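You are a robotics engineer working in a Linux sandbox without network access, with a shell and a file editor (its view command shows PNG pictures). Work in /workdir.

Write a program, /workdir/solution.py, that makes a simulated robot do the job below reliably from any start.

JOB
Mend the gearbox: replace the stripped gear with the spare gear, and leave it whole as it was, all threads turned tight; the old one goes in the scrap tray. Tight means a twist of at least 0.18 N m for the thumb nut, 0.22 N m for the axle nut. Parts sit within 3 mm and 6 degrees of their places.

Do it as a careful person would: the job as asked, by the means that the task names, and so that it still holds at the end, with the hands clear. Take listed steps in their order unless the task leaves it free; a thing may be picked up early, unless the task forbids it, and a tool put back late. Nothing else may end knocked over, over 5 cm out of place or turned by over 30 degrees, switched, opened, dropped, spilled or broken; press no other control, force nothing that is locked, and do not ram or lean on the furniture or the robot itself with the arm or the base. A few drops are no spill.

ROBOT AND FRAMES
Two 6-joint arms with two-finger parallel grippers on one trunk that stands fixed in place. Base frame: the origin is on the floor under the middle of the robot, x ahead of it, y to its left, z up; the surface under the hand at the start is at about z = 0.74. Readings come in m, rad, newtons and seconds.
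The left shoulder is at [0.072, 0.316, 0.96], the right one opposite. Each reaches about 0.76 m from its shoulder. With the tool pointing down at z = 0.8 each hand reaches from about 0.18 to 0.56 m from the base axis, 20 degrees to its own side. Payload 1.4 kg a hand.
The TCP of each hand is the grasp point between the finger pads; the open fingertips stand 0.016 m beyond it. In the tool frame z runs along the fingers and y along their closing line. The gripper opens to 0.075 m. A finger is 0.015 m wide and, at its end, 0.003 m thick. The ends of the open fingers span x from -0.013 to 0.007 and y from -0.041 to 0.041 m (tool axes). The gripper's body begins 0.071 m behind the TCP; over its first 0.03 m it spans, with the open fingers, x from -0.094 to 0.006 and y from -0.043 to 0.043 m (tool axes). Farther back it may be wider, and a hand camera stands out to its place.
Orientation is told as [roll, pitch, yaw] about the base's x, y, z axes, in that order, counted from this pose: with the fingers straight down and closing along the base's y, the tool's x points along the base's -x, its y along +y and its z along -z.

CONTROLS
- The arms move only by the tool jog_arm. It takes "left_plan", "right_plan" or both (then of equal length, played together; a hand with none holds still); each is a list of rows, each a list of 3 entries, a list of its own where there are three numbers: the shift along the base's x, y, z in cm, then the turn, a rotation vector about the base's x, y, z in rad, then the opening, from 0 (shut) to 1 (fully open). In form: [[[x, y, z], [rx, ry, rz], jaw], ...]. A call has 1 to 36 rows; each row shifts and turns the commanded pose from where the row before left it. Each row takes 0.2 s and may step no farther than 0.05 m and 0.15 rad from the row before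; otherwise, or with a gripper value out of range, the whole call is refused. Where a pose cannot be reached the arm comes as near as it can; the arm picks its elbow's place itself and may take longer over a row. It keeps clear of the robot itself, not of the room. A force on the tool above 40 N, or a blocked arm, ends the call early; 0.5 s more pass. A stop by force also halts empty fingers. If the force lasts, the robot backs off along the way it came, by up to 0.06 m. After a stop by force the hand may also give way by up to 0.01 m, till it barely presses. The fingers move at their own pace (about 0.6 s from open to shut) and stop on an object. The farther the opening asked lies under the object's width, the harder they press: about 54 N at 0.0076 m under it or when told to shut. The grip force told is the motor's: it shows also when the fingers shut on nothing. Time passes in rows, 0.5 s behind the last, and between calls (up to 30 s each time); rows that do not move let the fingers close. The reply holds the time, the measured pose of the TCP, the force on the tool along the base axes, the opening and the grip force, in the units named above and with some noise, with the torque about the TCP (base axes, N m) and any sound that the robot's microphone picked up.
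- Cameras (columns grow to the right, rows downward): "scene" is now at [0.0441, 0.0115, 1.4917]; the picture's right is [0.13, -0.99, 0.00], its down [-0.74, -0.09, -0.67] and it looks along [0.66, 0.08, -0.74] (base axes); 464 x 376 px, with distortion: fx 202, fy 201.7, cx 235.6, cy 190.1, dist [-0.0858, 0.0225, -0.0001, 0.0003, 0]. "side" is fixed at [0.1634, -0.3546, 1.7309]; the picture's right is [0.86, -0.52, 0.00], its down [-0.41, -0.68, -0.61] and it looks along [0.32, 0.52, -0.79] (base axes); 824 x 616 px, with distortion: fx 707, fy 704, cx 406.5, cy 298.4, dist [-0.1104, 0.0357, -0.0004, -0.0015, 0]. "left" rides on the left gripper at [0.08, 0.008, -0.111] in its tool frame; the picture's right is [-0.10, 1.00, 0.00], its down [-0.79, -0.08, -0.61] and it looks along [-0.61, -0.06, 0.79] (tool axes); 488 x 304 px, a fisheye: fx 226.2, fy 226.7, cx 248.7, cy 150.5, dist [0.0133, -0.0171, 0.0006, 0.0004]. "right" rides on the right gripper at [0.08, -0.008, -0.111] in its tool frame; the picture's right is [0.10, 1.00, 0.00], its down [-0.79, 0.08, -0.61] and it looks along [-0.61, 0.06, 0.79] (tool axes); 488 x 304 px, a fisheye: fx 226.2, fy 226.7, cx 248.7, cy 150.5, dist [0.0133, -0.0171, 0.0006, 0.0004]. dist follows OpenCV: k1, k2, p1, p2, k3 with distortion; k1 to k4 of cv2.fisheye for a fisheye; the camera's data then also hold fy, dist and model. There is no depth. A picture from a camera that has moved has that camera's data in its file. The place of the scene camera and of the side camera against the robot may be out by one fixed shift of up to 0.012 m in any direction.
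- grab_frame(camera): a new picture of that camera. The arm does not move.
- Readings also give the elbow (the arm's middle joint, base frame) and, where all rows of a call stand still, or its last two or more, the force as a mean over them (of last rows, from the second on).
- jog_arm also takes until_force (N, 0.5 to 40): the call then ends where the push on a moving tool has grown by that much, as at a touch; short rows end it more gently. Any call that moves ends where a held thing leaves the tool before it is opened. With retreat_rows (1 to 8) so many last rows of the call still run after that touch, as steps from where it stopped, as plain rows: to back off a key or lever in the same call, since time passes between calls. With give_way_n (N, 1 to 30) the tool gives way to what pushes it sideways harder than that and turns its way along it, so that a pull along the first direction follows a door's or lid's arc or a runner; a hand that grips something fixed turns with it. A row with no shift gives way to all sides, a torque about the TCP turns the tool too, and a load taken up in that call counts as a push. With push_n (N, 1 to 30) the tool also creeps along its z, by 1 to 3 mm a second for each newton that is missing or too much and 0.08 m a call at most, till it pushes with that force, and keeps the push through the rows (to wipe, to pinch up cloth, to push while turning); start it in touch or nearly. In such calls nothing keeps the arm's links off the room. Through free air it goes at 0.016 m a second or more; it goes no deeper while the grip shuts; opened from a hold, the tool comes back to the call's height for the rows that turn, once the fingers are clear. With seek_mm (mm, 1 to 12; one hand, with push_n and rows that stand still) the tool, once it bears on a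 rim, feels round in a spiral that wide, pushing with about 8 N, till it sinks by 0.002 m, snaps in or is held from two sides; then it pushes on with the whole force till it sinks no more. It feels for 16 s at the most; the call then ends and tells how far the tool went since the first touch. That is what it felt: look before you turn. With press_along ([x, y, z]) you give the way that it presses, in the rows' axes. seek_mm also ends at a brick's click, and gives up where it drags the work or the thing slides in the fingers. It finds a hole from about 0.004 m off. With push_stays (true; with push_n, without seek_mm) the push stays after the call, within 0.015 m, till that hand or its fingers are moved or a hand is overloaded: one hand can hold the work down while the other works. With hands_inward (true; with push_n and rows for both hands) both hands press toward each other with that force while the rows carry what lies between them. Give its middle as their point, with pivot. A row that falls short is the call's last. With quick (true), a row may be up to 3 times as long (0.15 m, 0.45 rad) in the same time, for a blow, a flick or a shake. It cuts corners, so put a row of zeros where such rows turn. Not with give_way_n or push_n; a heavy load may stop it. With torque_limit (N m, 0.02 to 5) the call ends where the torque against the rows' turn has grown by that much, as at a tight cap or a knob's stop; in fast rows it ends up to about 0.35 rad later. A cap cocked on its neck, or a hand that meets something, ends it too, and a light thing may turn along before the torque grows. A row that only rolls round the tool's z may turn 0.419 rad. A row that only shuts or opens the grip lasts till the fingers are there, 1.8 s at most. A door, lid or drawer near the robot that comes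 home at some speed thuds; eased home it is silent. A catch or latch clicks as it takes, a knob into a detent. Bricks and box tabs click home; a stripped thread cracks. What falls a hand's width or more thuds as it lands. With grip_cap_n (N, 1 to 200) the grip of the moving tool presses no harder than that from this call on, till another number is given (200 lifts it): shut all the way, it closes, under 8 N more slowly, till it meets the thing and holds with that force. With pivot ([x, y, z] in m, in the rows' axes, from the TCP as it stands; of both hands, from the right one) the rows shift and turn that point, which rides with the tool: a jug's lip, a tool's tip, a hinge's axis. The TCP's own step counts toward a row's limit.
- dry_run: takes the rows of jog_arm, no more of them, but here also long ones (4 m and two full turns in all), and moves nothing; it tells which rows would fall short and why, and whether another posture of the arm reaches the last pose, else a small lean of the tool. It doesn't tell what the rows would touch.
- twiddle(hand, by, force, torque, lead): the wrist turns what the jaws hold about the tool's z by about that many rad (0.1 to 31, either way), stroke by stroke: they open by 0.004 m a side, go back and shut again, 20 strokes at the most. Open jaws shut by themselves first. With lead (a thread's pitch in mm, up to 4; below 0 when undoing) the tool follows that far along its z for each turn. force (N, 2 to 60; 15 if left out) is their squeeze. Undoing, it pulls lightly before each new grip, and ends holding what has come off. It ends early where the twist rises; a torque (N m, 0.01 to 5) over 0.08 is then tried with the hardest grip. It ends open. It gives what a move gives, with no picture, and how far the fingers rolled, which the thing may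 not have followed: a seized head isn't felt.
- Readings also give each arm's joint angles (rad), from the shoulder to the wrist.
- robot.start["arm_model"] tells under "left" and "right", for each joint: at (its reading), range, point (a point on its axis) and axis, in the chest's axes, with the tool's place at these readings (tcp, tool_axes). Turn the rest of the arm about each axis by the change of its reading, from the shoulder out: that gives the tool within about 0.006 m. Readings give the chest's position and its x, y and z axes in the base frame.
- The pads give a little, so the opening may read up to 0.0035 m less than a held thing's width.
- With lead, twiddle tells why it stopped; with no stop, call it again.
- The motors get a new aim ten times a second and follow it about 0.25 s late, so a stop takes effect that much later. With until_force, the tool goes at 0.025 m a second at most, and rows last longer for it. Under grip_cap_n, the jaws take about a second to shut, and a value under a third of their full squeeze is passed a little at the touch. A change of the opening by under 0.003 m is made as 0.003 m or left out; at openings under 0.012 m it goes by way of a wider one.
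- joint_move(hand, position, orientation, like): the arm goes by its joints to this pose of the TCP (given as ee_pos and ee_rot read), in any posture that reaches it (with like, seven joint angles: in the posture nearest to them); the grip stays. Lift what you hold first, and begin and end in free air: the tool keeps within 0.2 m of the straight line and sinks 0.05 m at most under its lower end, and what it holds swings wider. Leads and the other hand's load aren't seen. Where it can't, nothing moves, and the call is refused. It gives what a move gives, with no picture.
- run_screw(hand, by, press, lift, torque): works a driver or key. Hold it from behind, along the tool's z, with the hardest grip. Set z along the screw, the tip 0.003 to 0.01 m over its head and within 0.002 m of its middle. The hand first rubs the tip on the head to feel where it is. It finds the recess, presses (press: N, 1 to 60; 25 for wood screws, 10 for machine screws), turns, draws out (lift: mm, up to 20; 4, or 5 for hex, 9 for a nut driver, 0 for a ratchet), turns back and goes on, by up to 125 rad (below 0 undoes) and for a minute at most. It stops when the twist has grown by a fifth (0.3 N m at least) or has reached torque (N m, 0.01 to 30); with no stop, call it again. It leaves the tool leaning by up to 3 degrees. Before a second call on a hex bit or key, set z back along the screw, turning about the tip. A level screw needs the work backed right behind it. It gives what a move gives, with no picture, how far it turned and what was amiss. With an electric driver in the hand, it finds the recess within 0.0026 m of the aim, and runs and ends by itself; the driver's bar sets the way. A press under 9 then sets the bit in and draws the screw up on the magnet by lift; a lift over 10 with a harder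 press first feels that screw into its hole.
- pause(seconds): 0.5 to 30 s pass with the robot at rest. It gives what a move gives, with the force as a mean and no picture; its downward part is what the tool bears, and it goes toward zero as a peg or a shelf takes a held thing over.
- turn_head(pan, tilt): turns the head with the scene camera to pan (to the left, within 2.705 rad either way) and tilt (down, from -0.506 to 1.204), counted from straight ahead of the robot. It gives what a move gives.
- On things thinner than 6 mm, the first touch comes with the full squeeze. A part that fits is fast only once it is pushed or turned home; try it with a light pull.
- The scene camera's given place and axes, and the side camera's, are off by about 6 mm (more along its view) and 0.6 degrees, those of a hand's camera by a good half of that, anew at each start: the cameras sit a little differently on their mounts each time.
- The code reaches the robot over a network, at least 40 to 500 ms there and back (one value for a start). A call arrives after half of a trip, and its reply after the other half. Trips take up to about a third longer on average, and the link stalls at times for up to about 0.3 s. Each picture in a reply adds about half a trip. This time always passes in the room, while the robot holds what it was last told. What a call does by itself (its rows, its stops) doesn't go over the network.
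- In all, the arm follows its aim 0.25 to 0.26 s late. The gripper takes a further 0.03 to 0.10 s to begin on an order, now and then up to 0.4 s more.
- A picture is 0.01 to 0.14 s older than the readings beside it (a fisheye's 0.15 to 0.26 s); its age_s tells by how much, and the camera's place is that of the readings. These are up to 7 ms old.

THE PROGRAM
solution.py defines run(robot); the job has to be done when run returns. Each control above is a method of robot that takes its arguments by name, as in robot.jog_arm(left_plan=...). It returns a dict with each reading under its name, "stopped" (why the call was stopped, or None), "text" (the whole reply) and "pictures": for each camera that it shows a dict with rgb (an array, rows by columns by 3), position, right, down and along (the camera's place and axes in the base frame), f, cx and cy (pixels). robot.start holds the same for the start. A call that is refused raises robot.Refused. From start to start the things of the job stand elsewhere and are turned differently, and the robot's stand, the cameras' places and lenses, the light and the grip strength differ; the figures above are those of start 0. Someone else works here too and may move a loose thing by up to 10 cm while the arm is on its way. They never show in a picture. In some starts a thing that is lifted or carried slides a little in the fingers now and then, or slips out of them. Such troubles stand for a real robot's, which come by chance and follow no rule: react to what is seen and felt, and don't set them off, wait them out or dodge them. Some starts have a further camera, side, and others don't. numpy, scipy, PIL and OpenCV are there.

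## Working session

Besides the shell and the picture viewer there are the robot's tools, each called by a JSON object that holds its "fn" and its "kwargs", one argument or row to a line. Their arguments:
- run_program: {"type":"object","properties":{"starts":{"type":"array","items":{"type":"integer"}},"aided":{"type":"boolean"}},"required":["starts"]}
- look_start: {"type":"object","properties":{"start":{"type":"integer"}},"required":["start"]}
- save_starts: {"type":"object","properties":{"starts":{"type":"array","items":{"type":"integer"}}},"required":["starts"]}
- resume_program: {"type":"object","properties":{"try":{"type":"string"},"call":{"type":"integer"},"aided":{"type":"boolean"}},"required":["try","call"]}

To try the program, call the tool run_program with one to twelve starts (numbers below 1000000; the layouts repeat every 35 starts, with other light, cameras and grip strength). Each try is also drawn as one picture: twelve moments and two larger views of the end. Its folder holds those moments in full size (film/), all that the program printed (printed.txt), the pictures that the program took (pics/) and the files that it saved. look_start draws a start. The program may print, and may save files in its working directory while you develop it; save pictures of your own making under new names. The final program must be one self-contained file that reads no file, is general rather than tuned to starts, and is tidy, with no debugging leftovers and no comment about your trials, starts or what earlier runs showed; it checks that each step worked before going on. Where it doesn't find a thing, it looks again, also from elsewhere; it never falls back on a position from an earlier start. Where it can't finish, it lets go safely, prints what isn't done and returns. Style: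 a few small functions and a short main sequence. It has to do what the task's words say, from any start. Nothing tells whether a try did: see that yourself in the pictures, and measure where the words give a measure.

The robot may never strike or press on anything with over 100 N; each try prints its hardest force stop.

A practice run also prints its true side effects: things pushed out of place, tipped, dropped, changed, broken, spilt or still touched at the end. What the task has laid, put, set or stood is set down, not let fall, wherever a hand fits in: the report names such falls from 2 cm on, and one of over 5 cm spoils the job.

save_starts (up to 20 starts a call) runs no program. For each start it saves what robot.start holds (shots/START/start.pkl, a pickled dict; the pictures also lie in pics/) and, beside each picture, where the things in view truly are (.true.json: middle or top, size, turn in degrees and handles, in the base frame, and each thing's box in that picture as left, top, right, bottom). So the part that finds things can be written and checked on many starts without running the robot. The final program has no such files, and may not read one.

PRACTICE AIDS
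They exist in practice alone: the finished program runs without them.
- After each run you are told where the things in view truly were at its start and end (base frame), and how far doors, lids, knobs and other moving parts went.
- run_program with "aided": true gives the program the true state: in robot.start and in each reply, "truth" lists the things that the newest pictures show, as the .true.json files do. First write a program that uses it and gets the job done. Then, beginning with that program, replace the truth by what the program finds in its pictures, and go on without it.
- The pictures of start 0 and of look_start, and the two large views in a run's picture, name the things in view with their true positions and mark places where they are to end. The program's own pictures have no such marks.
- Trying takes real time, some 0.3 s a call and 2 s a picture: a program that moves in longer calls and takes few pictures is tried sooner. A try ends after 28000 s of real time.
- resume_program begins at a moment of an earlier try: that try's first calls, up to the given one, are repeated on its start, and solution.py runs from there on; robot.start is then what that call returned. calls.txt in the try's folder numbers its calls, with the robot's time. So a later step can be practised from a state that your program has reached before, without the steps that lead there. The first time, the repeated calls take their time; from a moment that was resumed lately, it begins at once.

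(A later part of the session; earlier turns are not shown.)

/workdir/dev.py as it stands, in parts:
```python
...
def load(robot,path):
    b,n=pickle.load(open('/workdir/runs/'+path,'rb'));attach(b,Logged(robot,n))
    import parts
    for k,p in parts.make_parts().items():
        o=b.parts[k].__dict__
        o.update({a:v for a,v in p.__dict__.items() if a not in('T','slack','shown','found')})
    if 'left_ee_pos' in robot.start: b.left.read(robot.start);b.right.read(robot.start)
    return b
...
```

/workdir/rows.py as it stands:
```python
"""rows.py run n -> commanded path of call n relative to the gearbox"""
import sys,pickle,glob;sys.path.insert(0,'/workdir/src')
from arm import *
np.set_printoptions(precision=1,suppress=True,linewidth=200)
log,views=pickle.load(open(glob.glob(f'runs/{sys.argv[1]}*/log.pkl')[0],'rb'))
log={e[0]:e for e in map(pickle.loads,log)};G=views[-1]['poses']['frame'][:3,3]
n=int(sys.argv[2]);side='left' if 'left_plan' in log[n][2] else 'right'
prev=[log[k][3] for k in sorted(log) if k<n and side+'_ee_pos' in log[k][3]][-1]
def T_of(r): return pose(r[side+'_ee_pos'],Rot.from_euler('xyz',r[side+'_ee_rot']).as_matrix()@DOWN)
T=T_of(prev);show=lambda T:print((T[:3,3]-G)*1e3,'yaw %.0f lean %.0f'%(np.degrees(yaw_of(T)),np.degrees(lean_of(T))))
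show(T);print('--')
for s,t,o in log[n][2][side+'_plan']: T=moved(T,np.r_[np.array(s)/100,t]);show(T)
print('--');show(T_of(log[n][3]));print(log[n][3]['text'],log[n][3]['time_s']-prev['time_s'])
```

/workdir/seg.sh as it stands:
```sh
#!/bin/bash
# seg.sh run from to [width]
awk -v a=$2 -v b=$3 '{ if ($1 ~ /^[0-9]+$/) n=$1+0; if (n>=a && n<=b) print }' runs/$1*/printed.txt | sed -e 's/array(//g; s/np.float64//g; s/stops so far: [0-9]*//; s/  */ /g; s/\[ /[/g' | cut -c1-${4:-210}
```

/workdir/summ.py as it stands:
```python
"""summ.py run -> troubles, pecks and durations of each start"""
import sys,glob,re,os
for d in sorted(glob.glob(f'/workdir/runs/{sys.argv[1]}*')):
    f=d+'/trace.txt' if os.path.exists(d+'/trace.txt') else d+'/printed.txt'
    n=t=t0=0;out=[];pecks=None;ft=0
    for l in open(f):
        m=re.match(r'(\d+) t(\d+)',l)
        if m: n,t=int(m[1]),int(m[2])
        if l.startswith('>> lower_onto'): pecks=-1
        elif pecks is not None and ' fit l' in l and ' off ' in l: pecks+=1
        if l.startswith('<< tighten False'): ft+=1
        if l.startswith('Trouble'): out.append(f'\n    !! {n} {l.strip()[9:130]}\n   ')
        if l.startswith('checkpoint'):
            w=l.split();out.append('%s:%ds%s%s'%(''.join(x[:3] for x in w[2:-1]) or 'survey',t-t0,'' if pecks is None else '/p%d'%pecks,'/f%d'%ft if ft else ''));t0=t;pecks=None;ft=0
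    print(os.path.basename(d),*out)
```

```bash
cd /workdir && cat src/vis.py
```

```text
from itertools import product

import cv2
import numpy as np
from scipy import ndimage
from scipy.spatial.transform import Rotation as Rot


# ---------------------------------------------------------------- poses

def rotation(vector):
    return cv2.Rodrigues(np.asarray(vector, float))[0]


def rotvec(R):
    return Rot.from_matrix(R).as_rotvec()


def pose(p=(0, 0, 0), R=np.eye(3)):
    T = np.eye(4)
    T[:3, :3], T[:3, 3] = R, p
    return T


def upright(p=(0, 0, 0), yaw=0.0):
    return pose(p, rotation([0, 0, yaw]))


def yaw_of(T):
    return np.arctan2(-T[0, 1], T[1, 1])


def apply(T, X):
    return X @ T[:3, :3].T + T[:3, 3]


def inv(T):
    return np.linalg.inv(T)


def norm(v):
    return np.linalg.norm(v, axis=-1)


def unit(v):
    return v / norm(v)[..., None]


def twist(d, pivot):
    """The motion that shifts pivot by d[:3] and turns about it by d[3:]."""
    R = rotation(d[3:])
    return pose(pivot + d[:3] - R @ pivot, R)


def moved(T, d):
    return pose(T[:3, 3] + d[:3], rotation(d[3:]) @ T[:3, :3])


def difference(A, B):
    """The shift and turn that lead from pose B to pose A."""
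    return np.r_[A[:3, 3] - B[:3, 3], rotvec(A[:3, :3] @ B[:3, :3].T)]


def raised(T, dz):
    return pose([0, 0, dz]) @ T


def wrapped(angle, period=2 * np.pi):
    return (angle + period / 2) % period - period / 2


def ramp(x, low, high):
    return np.clip((x - low) / (high - low), 0, 1)


# ---------------------------------------------------------------- pictures

TABLE_Z = 0.74
TABLE_RGB = np.array([105., 135., 155.])
TABLE, RED, YELLOW, BLUE, BLACK, METAL, WHITE, BROWN, BRASS, LIGHT, ANY = range(11)


def sample(image, uv):
    uv = uv.astype(np.float32)
    return cv2.remap(image, uv[..., 0], uv[..., 1], cv2.INTER_LINEAR, borderMode=cv2.BORDER_REPLICATE)


def table_colour(raw):
    px = cv2.GaussianBlur(raw, (0, 0), 2).reshape(-1, 3) + 1
    blue = np.log(px[:, 2] / px[:, 0])
    lit = px[:, 1] > 0.6 * np.percentile(px[:, 1], 75)
    top = np.percentile(blue[lit], 85)
    return np.median(px[lit & (np.abs(blue - top) < 0.08)], 0)


def likeness(rgb):
    """How well each pixel fits each material, from 0 to 1."""
    r, g, b = np.log(np.moveaxis(np.maximum(rgb, 0), -1, 0) + 6)
    light, cool = np.exp(g), b - r
    red = ramp(r - g, 0.25, 0.55) * ramp(g - b, 0.7, 0.4)
    yellow = ramp(g - b, 0.3, 0.65) * ramp(r - g, 0.75, 0.5)
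    blue = ramp(cool, 0.52, 0.75)
    table = ramp(cool, 0.12, 0.27) * ramp(cool, 0.68, 0.52) * ramp(light, 30, 60)
    plain = (1 - red) * (1 - yellow) * (1 - blue)
    black = ramp(light, 100, 65) * plain
    white = ramp(light, 40, 110) * ramp(cool, 0.3, 0.17) * plain
    brown = ramp(-cool, 0.1, 0.35) * (1 - red)
    brass = np.maximum(ramp(-cool, 0.05, 0.4) * ramp(r - g, 0.9, 0.55), 0.3 * black)
    metal, anything = 0.3 + 0.7 * plain, np.ones_like(r)
    return np.stack([table, red, yellow, blue, black, metal, white, brown, brass, 1 - black, anything], -1)


class View:
    """A picture, balanced on the table's colour, with its camera at pose T. free marks the usable pixels."""

    def __init__(self, pic):
        R = np.array([pic['right'], pic['down'], pic['along']]).T
        self.T = pose(pic['position'], Rot.from_matrix(R).as_matrix())
        self.f, self.c = np.array([pic['f'], pic.get('fy', pic['f'])]), np.array([pic['cx'], pic['cy']])
        self.fisheye = pic.get('model') == 'fisheye'
        self.k = np.asarray(pic['dist'], float)[:4 if self.fisheye else 2]
        raw = pic['rgb'].astype(np.float32)
        self.size = np.array(raw.shape[1::-1])
        self.rgb = cv2.GaussianBlur((raw * (TABLE_RGB / table_colour(raw))).astype(np.float32), (0, 0), 0.6)
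        self.dx, self.dy = (cv2.Scharr(self.rgb, cv2.CV_32F, *order) / 32 for order in ((1, 0), (0, 1)))
        self.likeness = likeness(self.rgb)
        v, u = np.indices(raw.shape[:2])
        lit = (cv2.GaussianBlur(raw.max(2), (0, 0), 2) > 8) | (np.hypot(u - self.c[0], v - self.c[1]) < 0.9 * self.f[0])
        self.free = cv2.erode(lit.astype(np.uint8), np.ones((9, 9), np.uint8))

    def bulge(self, a):
        return 1 + sum(k * np.minimum(a, 1.5) ** (2 * i + 2) for i, k in enumerate(self.k))

    def project(self, X):
        P = (X - self.T[:3, 3]) @ self.T[:3, :3]
        r = np.hypot(P[..., 0], P[..., 1]) + 1e-12
        a = np.arctan2(r, P[..., 2]) if self.fisheye else r / np.maximum(P[..., 2], 1e-3)
        return P[..., :2] * (a * self.bulge(a) / r)[..., None] * self.f + self.c

    def rays(self, uv):
        m = (uv - self.c) / self.f
        a = d = norm(m) + 1e-12
        for _ in range(6):
            a = d / self.bulge(a)
        a = a if self.fisheye else np.arctan(a)
        return np.concatenate([m * (np.sin(a) / d)[..., None], np.cos(a)[..., None]], -1) @ self.T[:3, :3].T

    def pixels(self, uv):
        ij = np.clip(np.round(uv).astype(int), 0, self.size - 1)
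        return ij[..., 1], ij[..., 0]

    def is_free(self, uv):
        return np.all((uv > 2) & (uv < self.size - 3), -1) & (self.free[self.pixels(uv)] > 0)


# ---------------------------------------------------------------- shapes

ANGLES = np.linspace(0, 2 * np.pi, 721)


def polar(radius):
    return np.c_[np.cos(ANGLES), np.sin(ANGLES)] * np.reshape(radius, (-1, 1))


def hexagon(flat):
    return flat / np.cos(wrapped(ANGLES, np.pi / 3))


def toothed(count, root, tip):
    return np.interp(np.abs(wrapped(ANGLES * count / (2 * np.pi), 1)), [0.115, 0.305], [tip, root])


def spaced(line, z, step):
    """Evenly spaced points along a level line at height z."""
    length = np.r_[0, np.cumsum(norm(np.diff(line, axis=0)))]
    even = np.linspace(0, length[-1], max(20, int(length[-1] / step)) + 1)
    return np.c_[np.interp(even, length, line[:, 0]), np.interp(even, length, line[:, 1]), np.full(len(even), z)]


class Solid:
    """An upright box (size: a pair of half widths) or tube (size: its radius, or radii by angle), given in mm.

    edges names those that show well: top, bottom, sides and the rim of the hole."""

    def __init__(self, material, size, z0, z1, edges='tbs', x=0.0, y=0.0, yaw=0.0, bore=0.0):
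        self.material, self.edges, self.T = material, edges, upright([x / 1e3, y / 1e3, 0], yaw)
        self.z, self.bore, self.size = np.array([z0, z1]) / 1e3, bore / 1e3, np.array(size) / 1e3
        self.is_box, self.is_round = self.size.size == 2, self.size.size == 1
        self.outline = self.size * [[1, 1], [-1, 1], [-1, -1], [1, -1], [1, 1]] if self.is_box else polar(self.size)
        self.radius = norm(self.outline).max()
        step = 0.002 if self.is_box or self.is_round else 0.0012
        self.rims = [spaced(self.outline, z, step) for z, key in zip(self.z, 'bt') if key in edges]
        self.rims += [spaced(polar(self.bore), self.z[1], step)] if 'h' in edges else []

    def hit(self, o, d):
        """The distance along each ray from o to this solid, both in the solid's frame."""
        d = np.where(np.abs(d) < 1e-9, 1e-9, d)
        near, far = np.sort((self.z[:, None] - o[2]) / d[:, 2], 0)
        if self.is_box:
            for i in (0, 1):
                a, b = np.sort((np.array([-1, 1])[:, None] * self.size[i] - o[i]) / d[:, i], 0)
                near, far = np.maximum(near, a), np.minimum(far, b)
        else:
            flat = d[:, 0] ** 2 + d[:, 1] ** 2
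            mid = -(d[:, :2] @ o[:2]) / flat
            off = o[:2] @ o[:2] - mid ** 2 * flat
            outer, inner = (np.sqrt(np.maximum(r ** 2 - off, 0) / flat) for r in (self.radius, self.bore))
            near, far = np.maximum(near, mid - outer), np.minimum(far, mid + outer)
            near = np.where(np.abs(near - mid) < inner, mid + inner, near)
        near = np.where((near < far) & (near > 0), near, np.inf)
        if not self.is_box and not self.is_round:
            i = np.flatnonzero(np.isfinite(near))
            t = near[i] + (far[i] - near[i]) * np.linspace(0, 1, 10)[:, None] ** 2
            x, y = o[0] + t * d[i, 0], o[1] + t * d[i, 1]
            inside = np.hypot(x, y) < np.interp(np.arctan2(-y, -x) + np.pi, ANGLES, self.size)
            near[i] = np.where(inside, t, np.inf).min(0)
        return near

    def lines(self, o):
        """Polylines along the edges that may show from o."""
        if 's' not in self.edges:
            return self.rims
        bearing = unit(self.outline - o[:2]) @ [-o[1], o[0]]
        levels = max(4, int(np.ptp(self.z) / 0.002))
        return self.rims + [np.linspace(np.r_[c, self.z[0]], np.r_[c, self.z[1]], levels)
                            for c in self.outline[[bearing.argmin(), bearing.argmax()]]]


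def placed(parts):
    return [(solid, part.T @ solid.T) for part in parts for solid in part.solids]


def cast(parts, origin, rays):
    """The distance to, and the material of, the first solid along each ray."""
    depth, material = np.full(len(rays), np.inf), np.full(len(rays), TABLE)
    for solid, T in placed(parts):
        to = apply(T, np.array([0, 0, solid.z.mean()])) - origin
        close = np.flatnonzero((rays @ to) ** 2 > to @ to - solid.radius ** 2 - np.ptp(solid.z) ** 2 / 4)
        if len(close):
            t = solid.hit((origin - T[:3, 3]) @ T[:3, :3], rays[close] @ T[:3, :3])
            material[close[t < depth[close]]] = solid.material
            depth[close] = np.minimum(depth[close], t)
    return depth, material


# ---------------------------------------------------------------- laying shapes on a picture's edges

def normals(view, X, along):
    """Normals of edge points in the picture, and how many pixels of edge each point stands for."""
    tangent = (view.project(X + 0.05 * along) - view.project(X)) * 20
    return unit(tangent[:, ::-1] * [-1, 1] + 1e-9), norm(tangent)


def visible_edges(view, parts, others):
    """The parts' edge points that show: places, normals, materials either side, weights and owners."""
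    eye = view.T[:3, 3]
    lines = [(i, apply(T, line)) for i, part in enumerate(parts) for solid, T in placed([part])
             for line in solid.lines((eye - T[:3, 3]) @ T[:3, :3])]
    X, along = np.vstack([(l[1:] + l[:-1]) / 2 for _, l in lines]), np.vstack([np.diff(l, axis=0) for _, l in lines])
    owner = np.concatenate([np.full(len(l) - 1, i) for i, l in lines])
    uv, (normal, length) = view.project(X), normals(view, X, along)
    i = np.flatnonzero(view.is_free(uv + 2 * normal) & view.is_free(uv - 2 * normal))
    i = i[cast(parts + others, eye, unit(X[i] - eye))[0] > norm(X[i] - eye) - 0.0012]
    sides = np.array([cast(parts + others, eye, view.rays(uv[i] + s * normal[i]))[1] for s in (-1.8, 1.8)])
    weight = np.minimum(length[i] / 2.5, 1) * np.where(sides[0] == sides[1], 0.4, 1)
    return X[i], normal[i], sides, weight, owner[i]


def find_edges(view, X, normal, sides, reach):
    """The best few edges in the picture across each point: their offsets in pixels, and their scores."""
    s = np.arange(-reach - 2, reach + 2.1, 0.5)
    grid = view.project(X)[:, None] + s[None, :, None] * normal[:, None]
    dx, dy = sample(view.dx, grid), sample(view.dy, grid)
    across = norm(dx * normal[:, :1, None] + dy * normal[:, 1:, None])
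    total = np.sqrt((dx ** 2 + dy ** 2).sum(2)) + 1e-3
    free = view.is_free(grid)
    fit = [view.likeness[(*view.pixels(grid), material[:, None])] * free for material in sides]
    here = across[:, 4:-4]
    score = (here >= across[:, 3:-5]) * (here > across[:, 5:-3]) * ramp(here, 2, 14) * (across / total)[:, 4:-4] ** 4
    score *= (0.05 + fit[0][:, :-8]) * (0.05 + fit[1][:, 8:]) * free[:, 4:-4]
    before, after = across[:, 2:-6], across[:, 6:-2]
    offset = s[4:-4] + np.clip(0.5 * (after - before) / np.maximum(2 * here - before - after, 1e-3), -0.5, 0.5)
    best = np.argsort(-score, 1)[:, :4]
    return np.take_along_axis(offset, best, 1), np.take_along_axis(score, best, 1)


def jacobian(view, X, normal, pivot):
    uv = view.project(X)
    G = np.stack([((view.project(X + 1e-5 * e) - uv) * normal).sum(1) for e in np.eye(3)], 1) / 1e-5
    return np.hstack([G, np.cross(X - pivot, G)])


def match(offset, score, predicted, sigma):
    """How surely each point has an edge near its predicted offset, and where that is."""
    p = score * np.exp(-0.5 * ((offset - predicted[:, None]) / sigma) ** 2)
    total = p.sum(1) + 1e-12
    return total / (total + 0.1), (p * offset).sum(1) / total


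def settle(J, edges, weight, slack, so_far, reach):
    """The step that lays the points on the edges found, trusting ever nearer ones only; and how surely each lies."""
    step = np.zeros(len(slack))
    for sigma in np.repeat(np.geomspace(reach / 2, 0.6, 6), 3):
        sure, target = match(*edges, J @ step, sigma)
        Jw = J.T * sure * weight / (sigma ** 2 + 1)
        step = np.linalg.solve(Jw @ J + np.diag(slack ** -2), Jw @ target - so_far / slack ** 2)
    return step, sure


def align(view, parts, others, pivot, slack, reach=(8, 3, 2), held=None):
    """Move the camera (about pivot) and the parts, each within its slack, till the parts' edges lie on the picture's.

    Notes in each part how much of its edges should show and what share of these was found."""
    if not parts:
        return
    slack = np.concatenate([slack] + [part.slack for part in parts]) + 1e-6
    so_far = np.zeros(len(slack))
    for part in parts:
        part.shown = part.found = 0.0
    for r in reach:
        X, normal, sides, weight, owner = visible_edges(view, parts, others)
        if len(X) < 8:
            return
        J = np.zeros((len(X), 1 + len(parts), 6))
        J[:, 0] = -jacobian(view, X, normal, pivot) * np.array([part is not held for part in parts])[owner, None]
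        J[range(len(X)), 1 + owner] = jacobian(view, X, normal, np.array([part.T[:3, 3] for part in parts])[owner])
        step, sure = settle(J.reshape(len(X), -1), find_edges(view, X, normal, sides, r), weight, slack, so_far, r)
        so_far += step
        shake = twist(step[:6], pivot)
        view.T = shake @ view.T
        for i, (part, d) in enumerate(zip(parts, step[6:].reshape(-1, 6))):
            part.T = shake @ moved(part.T, d) if part is held else moved(part.T, d)
            part.shown = weight[owner == i].sum()
            part.found = (sure * weight)[owner == i].sum() / (part.shown + 1)


def agreement(view, part, others):
    """The share of a part's edges that the picture has where the part is thought to be."""
    X, normal, sides, weight, _ = visible_edges(view, [part], others)
    if len(X) < 8:
        return 0.0
    return match(*find_edges(view, X, normal, sides, 2), np.zeros(len(X)), 1.0)[0] @ weight / (weight.sum() + 1)


def find_turn(view, part, others):
    """Turn a part about its axis to where its teeth, lobes or holes fit the picture best."""
    step = np.pi if part.is_long else 0.0015 / part.radius
    start, turns, scores = part.T, wrapped(np.arange(0, part.period - 1e-6, step), part.period), []
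    for turn in turns:
        part.T = start @ upright(yaw=turn)
        scores.append(agreement(view, part, others))
    part.T = start @ upright(yaw=turns[np.argmax(scores)]) if scores else start


# ---------------------------------------------------------------- finding things

STEP = 0.003


def square(half):
    n = int(half / STEP)
    return np.moveaxis(np.mgrid[-n:n + 1, -n:n + 1], 0, -1) * STEP


def footprint(part, yaw):
    """The part's materials as seen from above, the cells that show it, and a ring of cells around it."""
    gap = 0.003 + np.ptp(part.solids[0].z) / 2
    cells, known = square(part.radius + gap + 0.012), part.T
    part.T = upright(yaw=yaw)
    rays = unit(np.insert(cells.reshape(-1, 2), 2, -10.0, 1))
    material = cast([part], np.array([0, 0, 10.0]), rays)[1].reshape(cells.shape[:2])
    part.T, away = known, ndimage.distance_transform_edt(~ndimage.binary_fill_holes(material != TABLE)) * STEP
    return material, material != TABLE, (away > gap) & (away < gap + 0.01)


def likely_poses(view, part, centre, span, backdrop=TABLE):
    """Scores and upright poses, level with centre and within span of it, where the picture looks most like the part."""
    middle = part.solids[0].z.mean() + 0.003
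    grid = np.insert(square(span + part.radius), 2, middle, 2) + centre
    uv = view.project(grid)
    free = view.is_free(uv).astype(np.float32)
    like = view.likeness[view.pixels(uv)] * free[..., None]
    like[..., 1:ANY] *= 1 - like[..., :1]
    total = lambda image, cells: cv2.filter2D(image, -1, cells.astype(np.float32), borderType=cv2.BORDER_CONSTANT)
    yaws, scores = np.arange(16 if part.is_long else 1) * np.pi / 16, []
    for yaw in yaws:
        material, inside, ring = footprint(part, yaw)
        fit = sum(total(like[..., m], material == m) for m in np.unique(material[inside]))
        around = total(like[..., backdrop], ring) / (total(free, ring) * 0.8 + ring.sum() * 0.2)
        scores.append(fit / (total(free, inside) * 0.6 + inside.sum() * 0.4) * around ** 2)
    best, turn = np.max(scores, 0), yaws[np.argmax(scores, 0)]
    peaks = np.argwhere((best == ndimage.maximum_filter(best, 15)) & (best > 0.12))
    peaks = sorted(map(tuple, peaks), key=lambda ij: -best[ij])[:3]
    return [(best[ij], upright(grid[ij] - [0, 0, middle], turn[ij])) for ij in peaks]
```

```bash
cd /workdir && python3 summ.py 028 | cut -c1-400; ls runs/028_start44; grep -n "Trouble" runs/028_start44/printed.txt | head
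```

```text
028_start103 
    !! 49 the spare gear was not found.
    
    !! 106 the spare gear was not found.
    
    !! 163 the spare gear was not found.
    
    !! 220 the spare gear was not found.
    
    !! 277 the spare gear was not found.
   
028_start35 survey:50s axlnut:366s spa:35s whe:39s neathunut:219s farthunut:318s bri:43s outgea:41s strgea:94s spagea:117s/p4 outgea:75s/p2 bri:78s/p3 farthunut:366s/p1/f1 neathunut:279s/p1/f2 whe:52s/p1 spa:48s/p1 axlnut:408s/p1/f2
028_start39 survey:56s axlnut:403s spa:39s whe:46s neathunut:438s farthunut:346s bri:46s outgea:43s strgea:88s spagea:102s/p1 
    !! 787 the output gear does not go on.
    outgea:332s/p2 bri:73s/p1 farthunut:373s/p1 
    !! 1127 the hand was stopped at the near thumb nut: stopped in row 5 (left hand): the force on the tool passed its limit at 40 N 
    neathunut:1041s/p3 whe:62s/p1 spa:48s/p1 axlnut:469s/p1/f3
028_start44 survey:60s axlnut:425s spa:39s whe:43s 
    !! 279 the left arm was stopped: stopped in row 3 (left hand): the force on the tool passed its limit at 40 N (the readings are 
    
    !! 330 the left arm was stopped: stopped in row 4 (left hand): the force on the tool passed its limit at 40 N (the readings are 
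    
    !! 415 the left arm was stopped: stopped in row 3 (left hand): the force on the tool passed its limit at 40 N (the readings are 
    
    !! 435 the left arm was stopped: stopped in row 5 (left hand): the force on the tool passed its limit at 40 N (the readings are 
    
    !! 454 the hand was stopped at the near thumb nut: stopped in row 5 (left hand): the force on the tool passed its limit at 40 N 
   
028_start60 survey:56s axlnut:246s spa:40s whe:46s neathunut:240s 
    !! 208 the far thumb nut is not on its stud.
    farthunut:390s bri:45s outgea:48s strgea:95s spagea:73s/p1 outgea:95s/p3 bri:75s/p2 farthunut:384s/p1 neathunut:275s/p1 whe:64s/p1 spa:62s/p2 axlnut:319s/p1/f2
028_start73 survey:50s axlnut:227s spa:38s whe:34s neathunut:221s farthunut:328s bri:35s outgea:46s strgea:79s spagea:68s/p1 outgea:92s/p3 bri:78s/p3 farthunut:341s/p2 
    !! 766 the near thumb nut is not on its seat.
    neathunut:748s/p2/f3 whe:56s/p1 spa:45s/p1 axlnut:315s/p1/f5
028_start84 survey:52s axlnut:235s spa:35s whe:39s neathunut:224s farthunut:331s bri:39s outgea:40s strgea:119s spagea:79s/p2 outgea:90s/p3 bri:83s/p3 farthunut:408s/p1/f1 
    !! 817 the near thumb nut is not on its seat.
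    neathunut:784s/p2/f4 whe:56s/p1 spa:48s/p1 axlnut:290s/p1/f2
028_start96 survey:48s axlnut:230s spa:42s whe:37s neathunut:237s farthunut:329s bri:39s outgea:42s 
    !! 441 the stripped gear was not found.
    
    !! 452 the right arm was stopped: out of reach.
    
    !! 456 the right arm was stopped: out of reach.
    
    !! 460 the right arm was stopped: out of reach.
    
    !! 464 the right arm was stopped: out of reach.
    
    !! 468 the right arm was stopped: out of reach.
    
    !! 474 the right arm was stopped: out of reach.
    
    !! 478 the right arm was stopped: out of reach.
    
    !! 482 the right arm was stopped: out of reach.
    
    !! 486 the right arm was stopped: out of reach.
   
calls.txt
film
film.png
log.pkl
pics
printed.txt
solution.py
state_193.pkl
state_210.pkl
state_226.pkl
state_29.pkl
205:Trouble: the left arm was stopped: stopped in row 3 (left hand): the force on the tool passed its limit at 40 N (the readings are from after the stop); the commanded pose is now the measured one.
244:Trouble: the left arm was stopped: stopped in row 4 (left hand): the force on the tool passed its limit at 40 N (the readings are from after the stop); the commanded pose is now the measured one.
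303:Trouble: the left arm was stopped: stopped in row 3 (left hand): the force on the tool passed its limit at 40 N (the readings are from after the stop); the commanded pose is now the measured one.
323:Trouble: the left arm was stopped: stopped in row 5 (left hand): the force on the tool passed its limit at 40 N (the readings are from after the stop); the commanded pose is now the measured one.
344:Trouble: the hand was stopped at the near thumb nut: stopped in row 5 (left hand): the force on the tool passed its limit at 40 N (the readings are from after the stop); the commanded pose is now the measured one.
```

```bash
cd /workdir && ./seg.sh 028_start44 226 282 230
```

```text
226 t567 move l tcp [-186.3 131.9 71.1] yaw -6 miss [1. 0. 0.4] F [-0.7 0.1 -2.2] w 56.2 
checkpoint put_aside wheel 226
 real time 03:33:53 ('wheel', [318.6, 278.8, 740. ]), [([320., 284., 758.]), -5.0, 0)])
>> put_aside near thumb nut
>> stroke_span near thumb nut
<< stroke_span ((0.962403997311345), (1.4860027729096439)) 
227 t569 move l tcp [-184.9 132.3 105.9] yaw -6 miss [1.4 0.4 0.9] F [-0.1 0.4 -1.6] w 41.2 
228 t574 move l tcp [6. -114.6 129. ] yaw 50 miss [5.7 -1.6 4. ] F [2.7 -0.8 0.2] w 41.2 
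229 t576 move l tcp [7.8 -114.3 120.3] yaw 51 miss [7.5 -1.3 1.3] F [-1.3 0.7 1.1] w 41.2 
231 t578 fit l err [-3.7 -1.9 -3.4 19.1 18.9 -32.3] box 0.75 
232 t581 move l tcp [2.6 -113.7 94.7] yaw 55 miss [2.3 -0.7 0.7] F [-3.4 1.7 -0.4] w 41.2 
233 t583 nudge [-2.3 0.7] tcp [-0.3 -111.7 90.1] yaw 55
234 t585 move l tcp [8.1 -112.2 97.9] yaw 55 miss [7.8 0.8 3.9] F [1.7 0.7 -0.5] w 41.2 , the hardest at 40 N
235 stroke yaw 84 rise -1.8 h 0.1 nut [7.4 -2. 21.8] F [2.4 -0.5 3.9] Mz -0.07 w 25.1 , the hardest at 40 N [(822.0, -62.0)]
238 t592 fit l err [-3.6 0.5 -2.8 17.8 12.9 -32.7] box 0.77 
239 t595 nudge [-1.3 3.6] tcp [2.7 -113.5 93.7] yaw 55
240 t596 nudge [-2.4 0.5] tcp [2.1 -114.4 93.8] yaw 55
241 stroke yaw 84 rise 0.0 h 0.2 nut [2. -1.2 19.6] F [2.2 -0.2 1.1] Mz -0.08 w 25.3 , the hardest at 40 N [(822.0, -36.0)]
244 t604 fit l err [-3.1 -2.4 -1.9 17.4 18.1 -37.6] box 0.77 
245 t607 move l tcp [1.1 -114.2 96. ] yaw 55 miss [0.8 -1.2 1.8] F [-2.8 2. 0.4] w 41.3 , the hardest at 40 N
246 stroke yaw 84 rise 1.3 h 0.3 nut [-1.9 -2. 23. ] F [4.8 -1.4 1.8] Mz -0.07 w 25.3 , the hardest at 40 N [(822.0, -6.0)]
249 t614 fit l err [-0.8 -2.5 -1.3 16.8 12.3 -39. ] box 0.78 
250 t617 nudge [-1.5 -1.8] tcp [-1.5 -113.8 94.8] yaw 55
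251 stroke yaw 84 rise 0.8 h 0.3 nut [-2.6 0.1 21.2] F [3.5 -1.4 1.6] Mz -0.08 w 25.3 , the hardest at 40 N [(822.0, 23.0)]
254 t625 fit l err [-0.7 0.4 -1.8 16.3 11.7 -34.1] box 0.77 
255 stroke yaw 84 rise 1.3 h 0.4 nut [-0.2 1.3 19.8] F [4.5 -1.9 2. ] Mz -0.05 w 25.3 , the hardest at 40 N [(822.0, 53.0)]
258 t633 fit l err [-0.9 -2.1 -2. 16.5 12.4 -39.9] box 0.79 
259 stroke yaw 84 rise 2.3 h 0.5 nut [-3.4 0.2 21.3] F [4.4 -2.3 1.3] Mz -0.04 w 25.3 , the hardest at 40 N [(822.0, 83.0)]
262 t641 fit l err [-1.3 -2.3 -1.9 15.8 13.6 -40.1] box 0.77 
263 t644 nudge [-0.3 -2.6] tcp [-0.3 -112.8 92. ] yaw 55
264 stroke yaw 84 rise 0.7 h 0.6 nut [-1.4 -0.5 18.1] F [4.9 -2.1 0.5] Mz -0.07 w 25.3 , the hardest at 40 N [(822.0, 113.0)]
267 t652 fit l err [-1.3 0.5 -1.8 15.6 11.4 -35.3] box 0.78 
268 stroke yaw 84 rise 1.3 h 0.7 nut [-0.8 0.9 21. ] F [3.3 -0.7 1.7] Mz -0.05 w 25.3 , the hardest at 40 N [(822.0, 143.0)]
271 t660 fit l err [-1.8 -2.1 -2.3 15.9 11.3 -40.7] box 0.8 
272 t662 nudge [1.4 2.4] tcp [-1.2 -115.2 91.4] yaw 55
273 t664 move l tcp [1.7 -114.1 96.5] yaw 55 miss [1.4 -1.1 1.9] F [-2.3 1.5 -0.4] w 41.3 , the hardest at 40 N
274 stroke yaw 84 rise 0.5 h 0.8 nut [-2.6 -0.5 22.3] F [3.1 -1. 0.8] Mz -0.08 w 25.3 , the hardest at 40 N [(822.0, 173.0)]
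277 t672 fit l err [-3.1 -2.7 -2.4 16.3 8. -40.8] box 0.77 
279 t676 move l tcp [0.5 -113.2 91.3] yaw 55 miss [0.3 -0.2 -3.4] F [-0.9 0.9 0.1] w 41.3 , the hardest at 40 N
Trouble: the left arm was stopped: stopped in row 3 (left hand): the force on the tool passed its limit at 40 N (the readings are from after the stop); the commanded pose is now the measured one.
>> free_hands
>> put_aside near thumb nut
282 t681 move l tcp [4. -115.1 128. ] yaw 51 miss [3.5 -1.9 2. ] F [0.9 -0.2 -0.7] w 75.0 , the hardest at 40 N
```

```bash
cd /workdir && python3 rows.py 028_start44 234; python3 rows.py 028_start44 278; cat > tmp/jq.py <<'E'
import sys,pickle,glob
import numpy as np
np.set_printoptions(precision=3,suppress=True,linewidth=200)
log,views=pickle.load(open(glob.glob(f'runs/{sys.argv[1]}*/log.pkl')[0],'rb'))
side=sys.argv[4] if len(sys.argv)>4 else 'left'
for e in map(pickle.loads,log):
    if int(sys.argv[2])<=e[0]<=int(sys.argv[3]) and side+'_ee_pos' in e[3]:
        r=e[3];print(e[0],e[1],np.array(r[side+'_joint angles']),np.array(r[side+'_ee_pos']),r[side+'_wrist_force'],(r['stopped'] or '')[:40],[l for l in r['text'].split('\n') if not l.startswith(('left_','right_','chest','head','time_s'))][:3] if len(sys.argv)>5 else '')
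E
python3 tmp/jq.py 028_start44 228 280
```

```text
[   3.9 -112.    93.5] yaw 57 lean -1
--
[   4.5 -110.3   79.9] yaw 58 lean 0
[   4.8 -110.9   81.8] yaw 58 lean 1
[  19.6 -118.3  112.8] yaw 57 lean 1
[  19.6 -118.3  112.8] yaw 57 lean 1
[  19.6 -118.3  112.8] yaw 57 lean 1
--
[  12.3 -112.5  101.3] yaw 57 lean 0
time_s: 584.7
left_ee_pos: [0.5186, 0.0349, 0.8413]
left_ee_rot: [-0.054, -0.007, 1.0]
left_wrist_force: [1.7, 0.7, -0.5]
left_mean force: [0.27, 0.23, -0.62]
left_torque: [-0.03, 0.06, -0.04]
left_width: 0.0412
left_gripper_force: 0.1
left_joint angles: [0.442, 1.276, 0.0, 0.356, 1.456, 1.571, 1.442]
left_elbow: [0.3059, 0.1829, 1.0369]
right_ee_pos: [0.2915, -0.3006, 0.9486]
right_ee_rot: [-0.009, 0.044, 0.004]
right_wrist_force: [0.5, -0.7, 0.3]
right_mean force: [-0.11, -0.24, -0.25]
right_torque: [0.0, -0.04, -0.01]
right_width: 0.075
right_gripper_force: 0.0
right_joint angles: [0.003, 0.061, 0.0, 1.895, 1.227, 1.58, 0.0]
right_elbow: [0.0961, -0.3, 1.223]
left joints allow a turn about the tool's z of: [0.0, -0.524]
chest position: [0.0, 0.0001, 0.9601]
chest axes: [[1.0, 0.0, 0.0], [0.0, 1.0, 0.0], [0.0, 0.0, 1.0]]
head pan, tilt: [-0.073, 1.023]
stops so far: 1, the hardest at 40 N 2.0
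[   8.4 -112.    97.8] yaw 57 lean -1
--
[  10.2 -121.4  119.9] yaw 58 lean -0
[   1.6 -118.3   90.4] yaw 58 lean -0
[   0.5 -118.4   90.2] yaw 58 lean -0
[   0.5 -118.4   90.2] yaw 58 lean -0
[   0.5 -118.4   90.2] yaw 58 lean -0
--
[   4.4 -112.5   93.7] yaw 57 lean -1
time_s: 674.4
left_ee_pos: [0.5107, 0.0349, 0.8337]
left_ee_rot: [-0.019, 0.021, 0.996]
left_wrist_force: [-0.9, 0.2, 0.1]
left_torque: [0.0, -0.06, 0.0]
left_width: 0.0413
left_gripper_force: 0.3
left_joint angles: [0.442, 1.29, 0.0, 0.361, 1.473, 1.548, 1.438]
left_elbow: [0.308, 0.183, 1.0329]
right_ee_pos: [0.2913, -0.3007, 0.9487]
right_ee_rot: [-0.009, 0.044, 0.004]
right_wrist_force: [0.3, 0.3, 0.7]
right_torque: [-0.04, 0.01, 0.0]
right_width: 0.075
right_gripper_force: 0.1
right_joint angles: [0.002, 0.061, 0.0, 1.895, 1.229, 1.58, 0.0]
right_elbow: [0.0959, -0.2999, 1.224]
left joints allow a turn about the tool's z of: [0.0, -0.524]
chest position: [0.0, 0.0001, 0.9601]
chest axes: [[1.0, 0.0, 0.0], [0.0, 1.0, 0.0], [0.0, 0.0, 1.0]]
head pan, tilt: [-0.073, 1.023]
stops so far: 2, the hardest at 40 N
stopped in row 3 (left hand): the force on the tool passed its limit at 40 N (the readings are from after the stop); the commanded pose is now the measured one 2.5
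228 jog_arm [0.435 1.223 0.    0.358 1.48  1.538 1.335] [0.514 0.036 0.868] [2.7, -0.8, 0.2]  
229 jog_arm [0.429 1.25  0.    0.344 1.477 1.529 1.346] [0.516 0.037 0.86 ] [-1.3, 0.7, 1.1]  
230 joint_move [0.429 1.25  0.    0.367 1.473 1.531 1.347] [0.513 0.038 0.854] [-0.8, 0.7, -0.3]  
232 jog_arm [0.442 1.279 0.    0.365 1.464 1.548 1.436] [0.513 0.033 0.838] [-3.4, 1.7, -0.4]  
233 jog_arm [0.44  1.283 0.    0.379 1.466 1.545 1.436] [0.51  0.035 0.834] [-1.0, -0.2, -0.2] stopped in row 3 (left hand): the force  
234 jog_arm [0.442 1.276 0.    0.356 1.456 1.571 1.442] [0.519 0.035 0.841] [1.7, 0.7, -0.5]  
235 jog_arm [0.45  1.045 0.    0.813 1.279 1.59  1.946] [0.509 0.041 0.84 ] [2.4, -0.5, 3.9]  
236 joint_move [0.449 1.045 0.    0.813 1.281 1.587 1.944] [0.509 0.041 0.839] [-1.4, 0.2, 0.6]  
237 jog_arm [0.45  1.318 0.    0.293 1.501 1.543 1.438] [0.511 0.029 0.837] [-0.7, 0.3, -0.4]  
239 jog_arm [0.449 1.318 0.    0.293 1.503 1.56  1.438] [0.512 0.032 0.837] [-1.3, 0.3, -0.1]  
240 jog_arm [0.449 1.302 0.    0.326 1.485 1.553 1.438] [0.511 0.031 0.837] [-2.1, 0.5, -0.3]  
241 jog_arm [0.456 1.054 0.    0.813 1.267 1.564 1.955] [0.508 0.034 0.837] [2.2, -0.2, 1.1]  
242 joint_move [0.454 1.054 0.    0.815 1.267 1.562 1.955] [0.508 0.035 0.836] [-2.1, 0.0, -0.4]  
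243 jog_arm [0.445 1.255 0.    0.408 1.45  1.546 1.438] [0.51  0.033 0.84 ] [-3.7, 1.3, -0.6]  
245 jog_arm [0.443 1.283 0.    0.358 1.477 1.552 1.445] [0.511 0.034 0.838] [-2.8, 2.0, 0.4]  
246 jog_arm [0.454 1.045 0.    0.822 1.262 1.555 1.965] [0.508 0.033 0.839] [4.8, -1.4, 1.8]  
247 joint_move [0.452 1.045 0.    0.824 1.264 1.552 1.965] [0.508 0.034 0.839] [-0.5, 1.3, -0.3]  
248 jog_arm [0.436 1.213 0.    0.504 1.398 1.55  1.436] [0.51  0.038 0.836] [-6.9, 2.8, -0.3]  
250 jog_arm [0.438 1.223 0.    0.489 1.414 1.534 1.436] [0.507 0.035 0.836] [2.4, -1.4, 0.8]  
251 jog_arm [0.449 1.023 0.    0.878 1.215 1.543 1.957] [0.508 0.034 0.837] [3.5, -1.4, 1.6]  
252 joint_move [0.449 1.023 0.    0.88  1.216 1.541 1.958] [0.508 0.034 0.836] [-0.8, 0.3, 0.6]  
253 jog_arm [0.445 1.206 0.    0.529 1.386 1.541 1.436] [0.506 0.034 0.835] [-3.1, 1.7, -0.3]  
255 jog_arm [0.452 1.016 0.    0.89  1.204 1.552 1.955] [0.508 0.034 0.836] [4.5, -1.9, 2.0]  
256 joint_move [0.45  1.018 0.    0.89  1.204 1.55  1.955] [0.508 0.034 0.835] [-1.3, 0.3, 0.4]  
257 jog_arm [0.445 1.216 0.    0.501 1.405 1.548 1.443] [0.507 0.035 0.836] [-4.2, 1.0, 0.4]  
259 jog_arm [0.456 1.023 0.    0.869 1.222 1.555 1.963] [0.508 0.032 0.838] [4.4, -2.3, 1.3]  
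260 joint_move [0.454 1.025 0.    0.871 1.222 1.552 1.965] [0.508 0.033 0.837] [-0.6, 1.2, -1.0]  
261 jog_arm [0.438 1.213 0.    0.497 1.408 1.553 1.44 ] [0.509 0.038 0.838] [-6.2, 3.1, -0.5]  
263 jog_arm [0.438 1.227 0.    0.492 1.405 1.538 1.44 ] [0.508 0.036 0.834] [4.8, -1.2, 2.0]  
264 jog_arm [0.449 1.019 0.    0.892 1.204 1.545 1.962] [0.508 0.035 0.835] [4.9, -2.1, 0.5]  
265 joint_move [0.447 1.021 0.    0.894 1.203 1.541 1.962] [0.508 0.035 0.834] [-0.1, 0.9, -0.4]  
266 jog_arm [0.447 1.236 0.    0.461 1.428 1.543 1.44 ] [0.506 0.033 0.836] [-4.7, 1.1, 0.0]  
268 jog_arm [0.454 1.021 0.    0.876 1.218 1.55  1.963] [0.508 0.033 0.838] [3.3, -0.7, 1.7]  
269 joint_move [0.452 1.021 0.    0.876 1.218 1.546 1.963] [0.508 0.033 0.837] [0.9, 0.0, -0.3]  
270 jog_arm [0.445 1.264 0.    0.414 1.45  1.543 1.442] [0.508 0.033 0.835] [-3.9, 1.4, 0.0]  
272 jog_arm [0.447 1.262 0.    0.421 1.445 1.55  1.44 ] [0.508 0.033 0.834] [3.9, -1.8, 3.5]  
273 jog_arm [0.443 1.279 0.    0.365 1.477 1.553 1.445] [0.511 0.034 0.839] [-2.3, 1.5, -0.4]  
274 jog_arm [0.454 1.037 0.    0.838 1.25  1.555 1.962] [0.508 0.033 0.839] [3.1, -1.0, 0.8]  
275 joint_move [0.454 1.035 0.    0.843 1.248 1.553 1.963] [0.508 0.033 0.839] [-0.3, 0.0, 1.2]  
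276 jog_arm [0.436 1.306 0.    0.314 1.491 1.548 1.438] [0.515 0.035 0.838] [-2.3, -0.4, 1.2]  
278 jog_arm [0.442 1.29  0.    0.361 1.473 1.548 1.438] [0.511 0.035 0.834] [-0.9, 0.2, 0.1] stopped in row 3 (left hand): the force  
279 joint_move [0.44  1.292 0.    0.361 1.473 1.548 1.438] [0.511 0.035 0.834] [-0.9, 0.9, 0.1]  
280 joint_move [0.44  1.292 0.    0.361 1.473 1.548 1.438] [0.511 0.035 0.834] [-1.4, 1.2, -0.9]  
```

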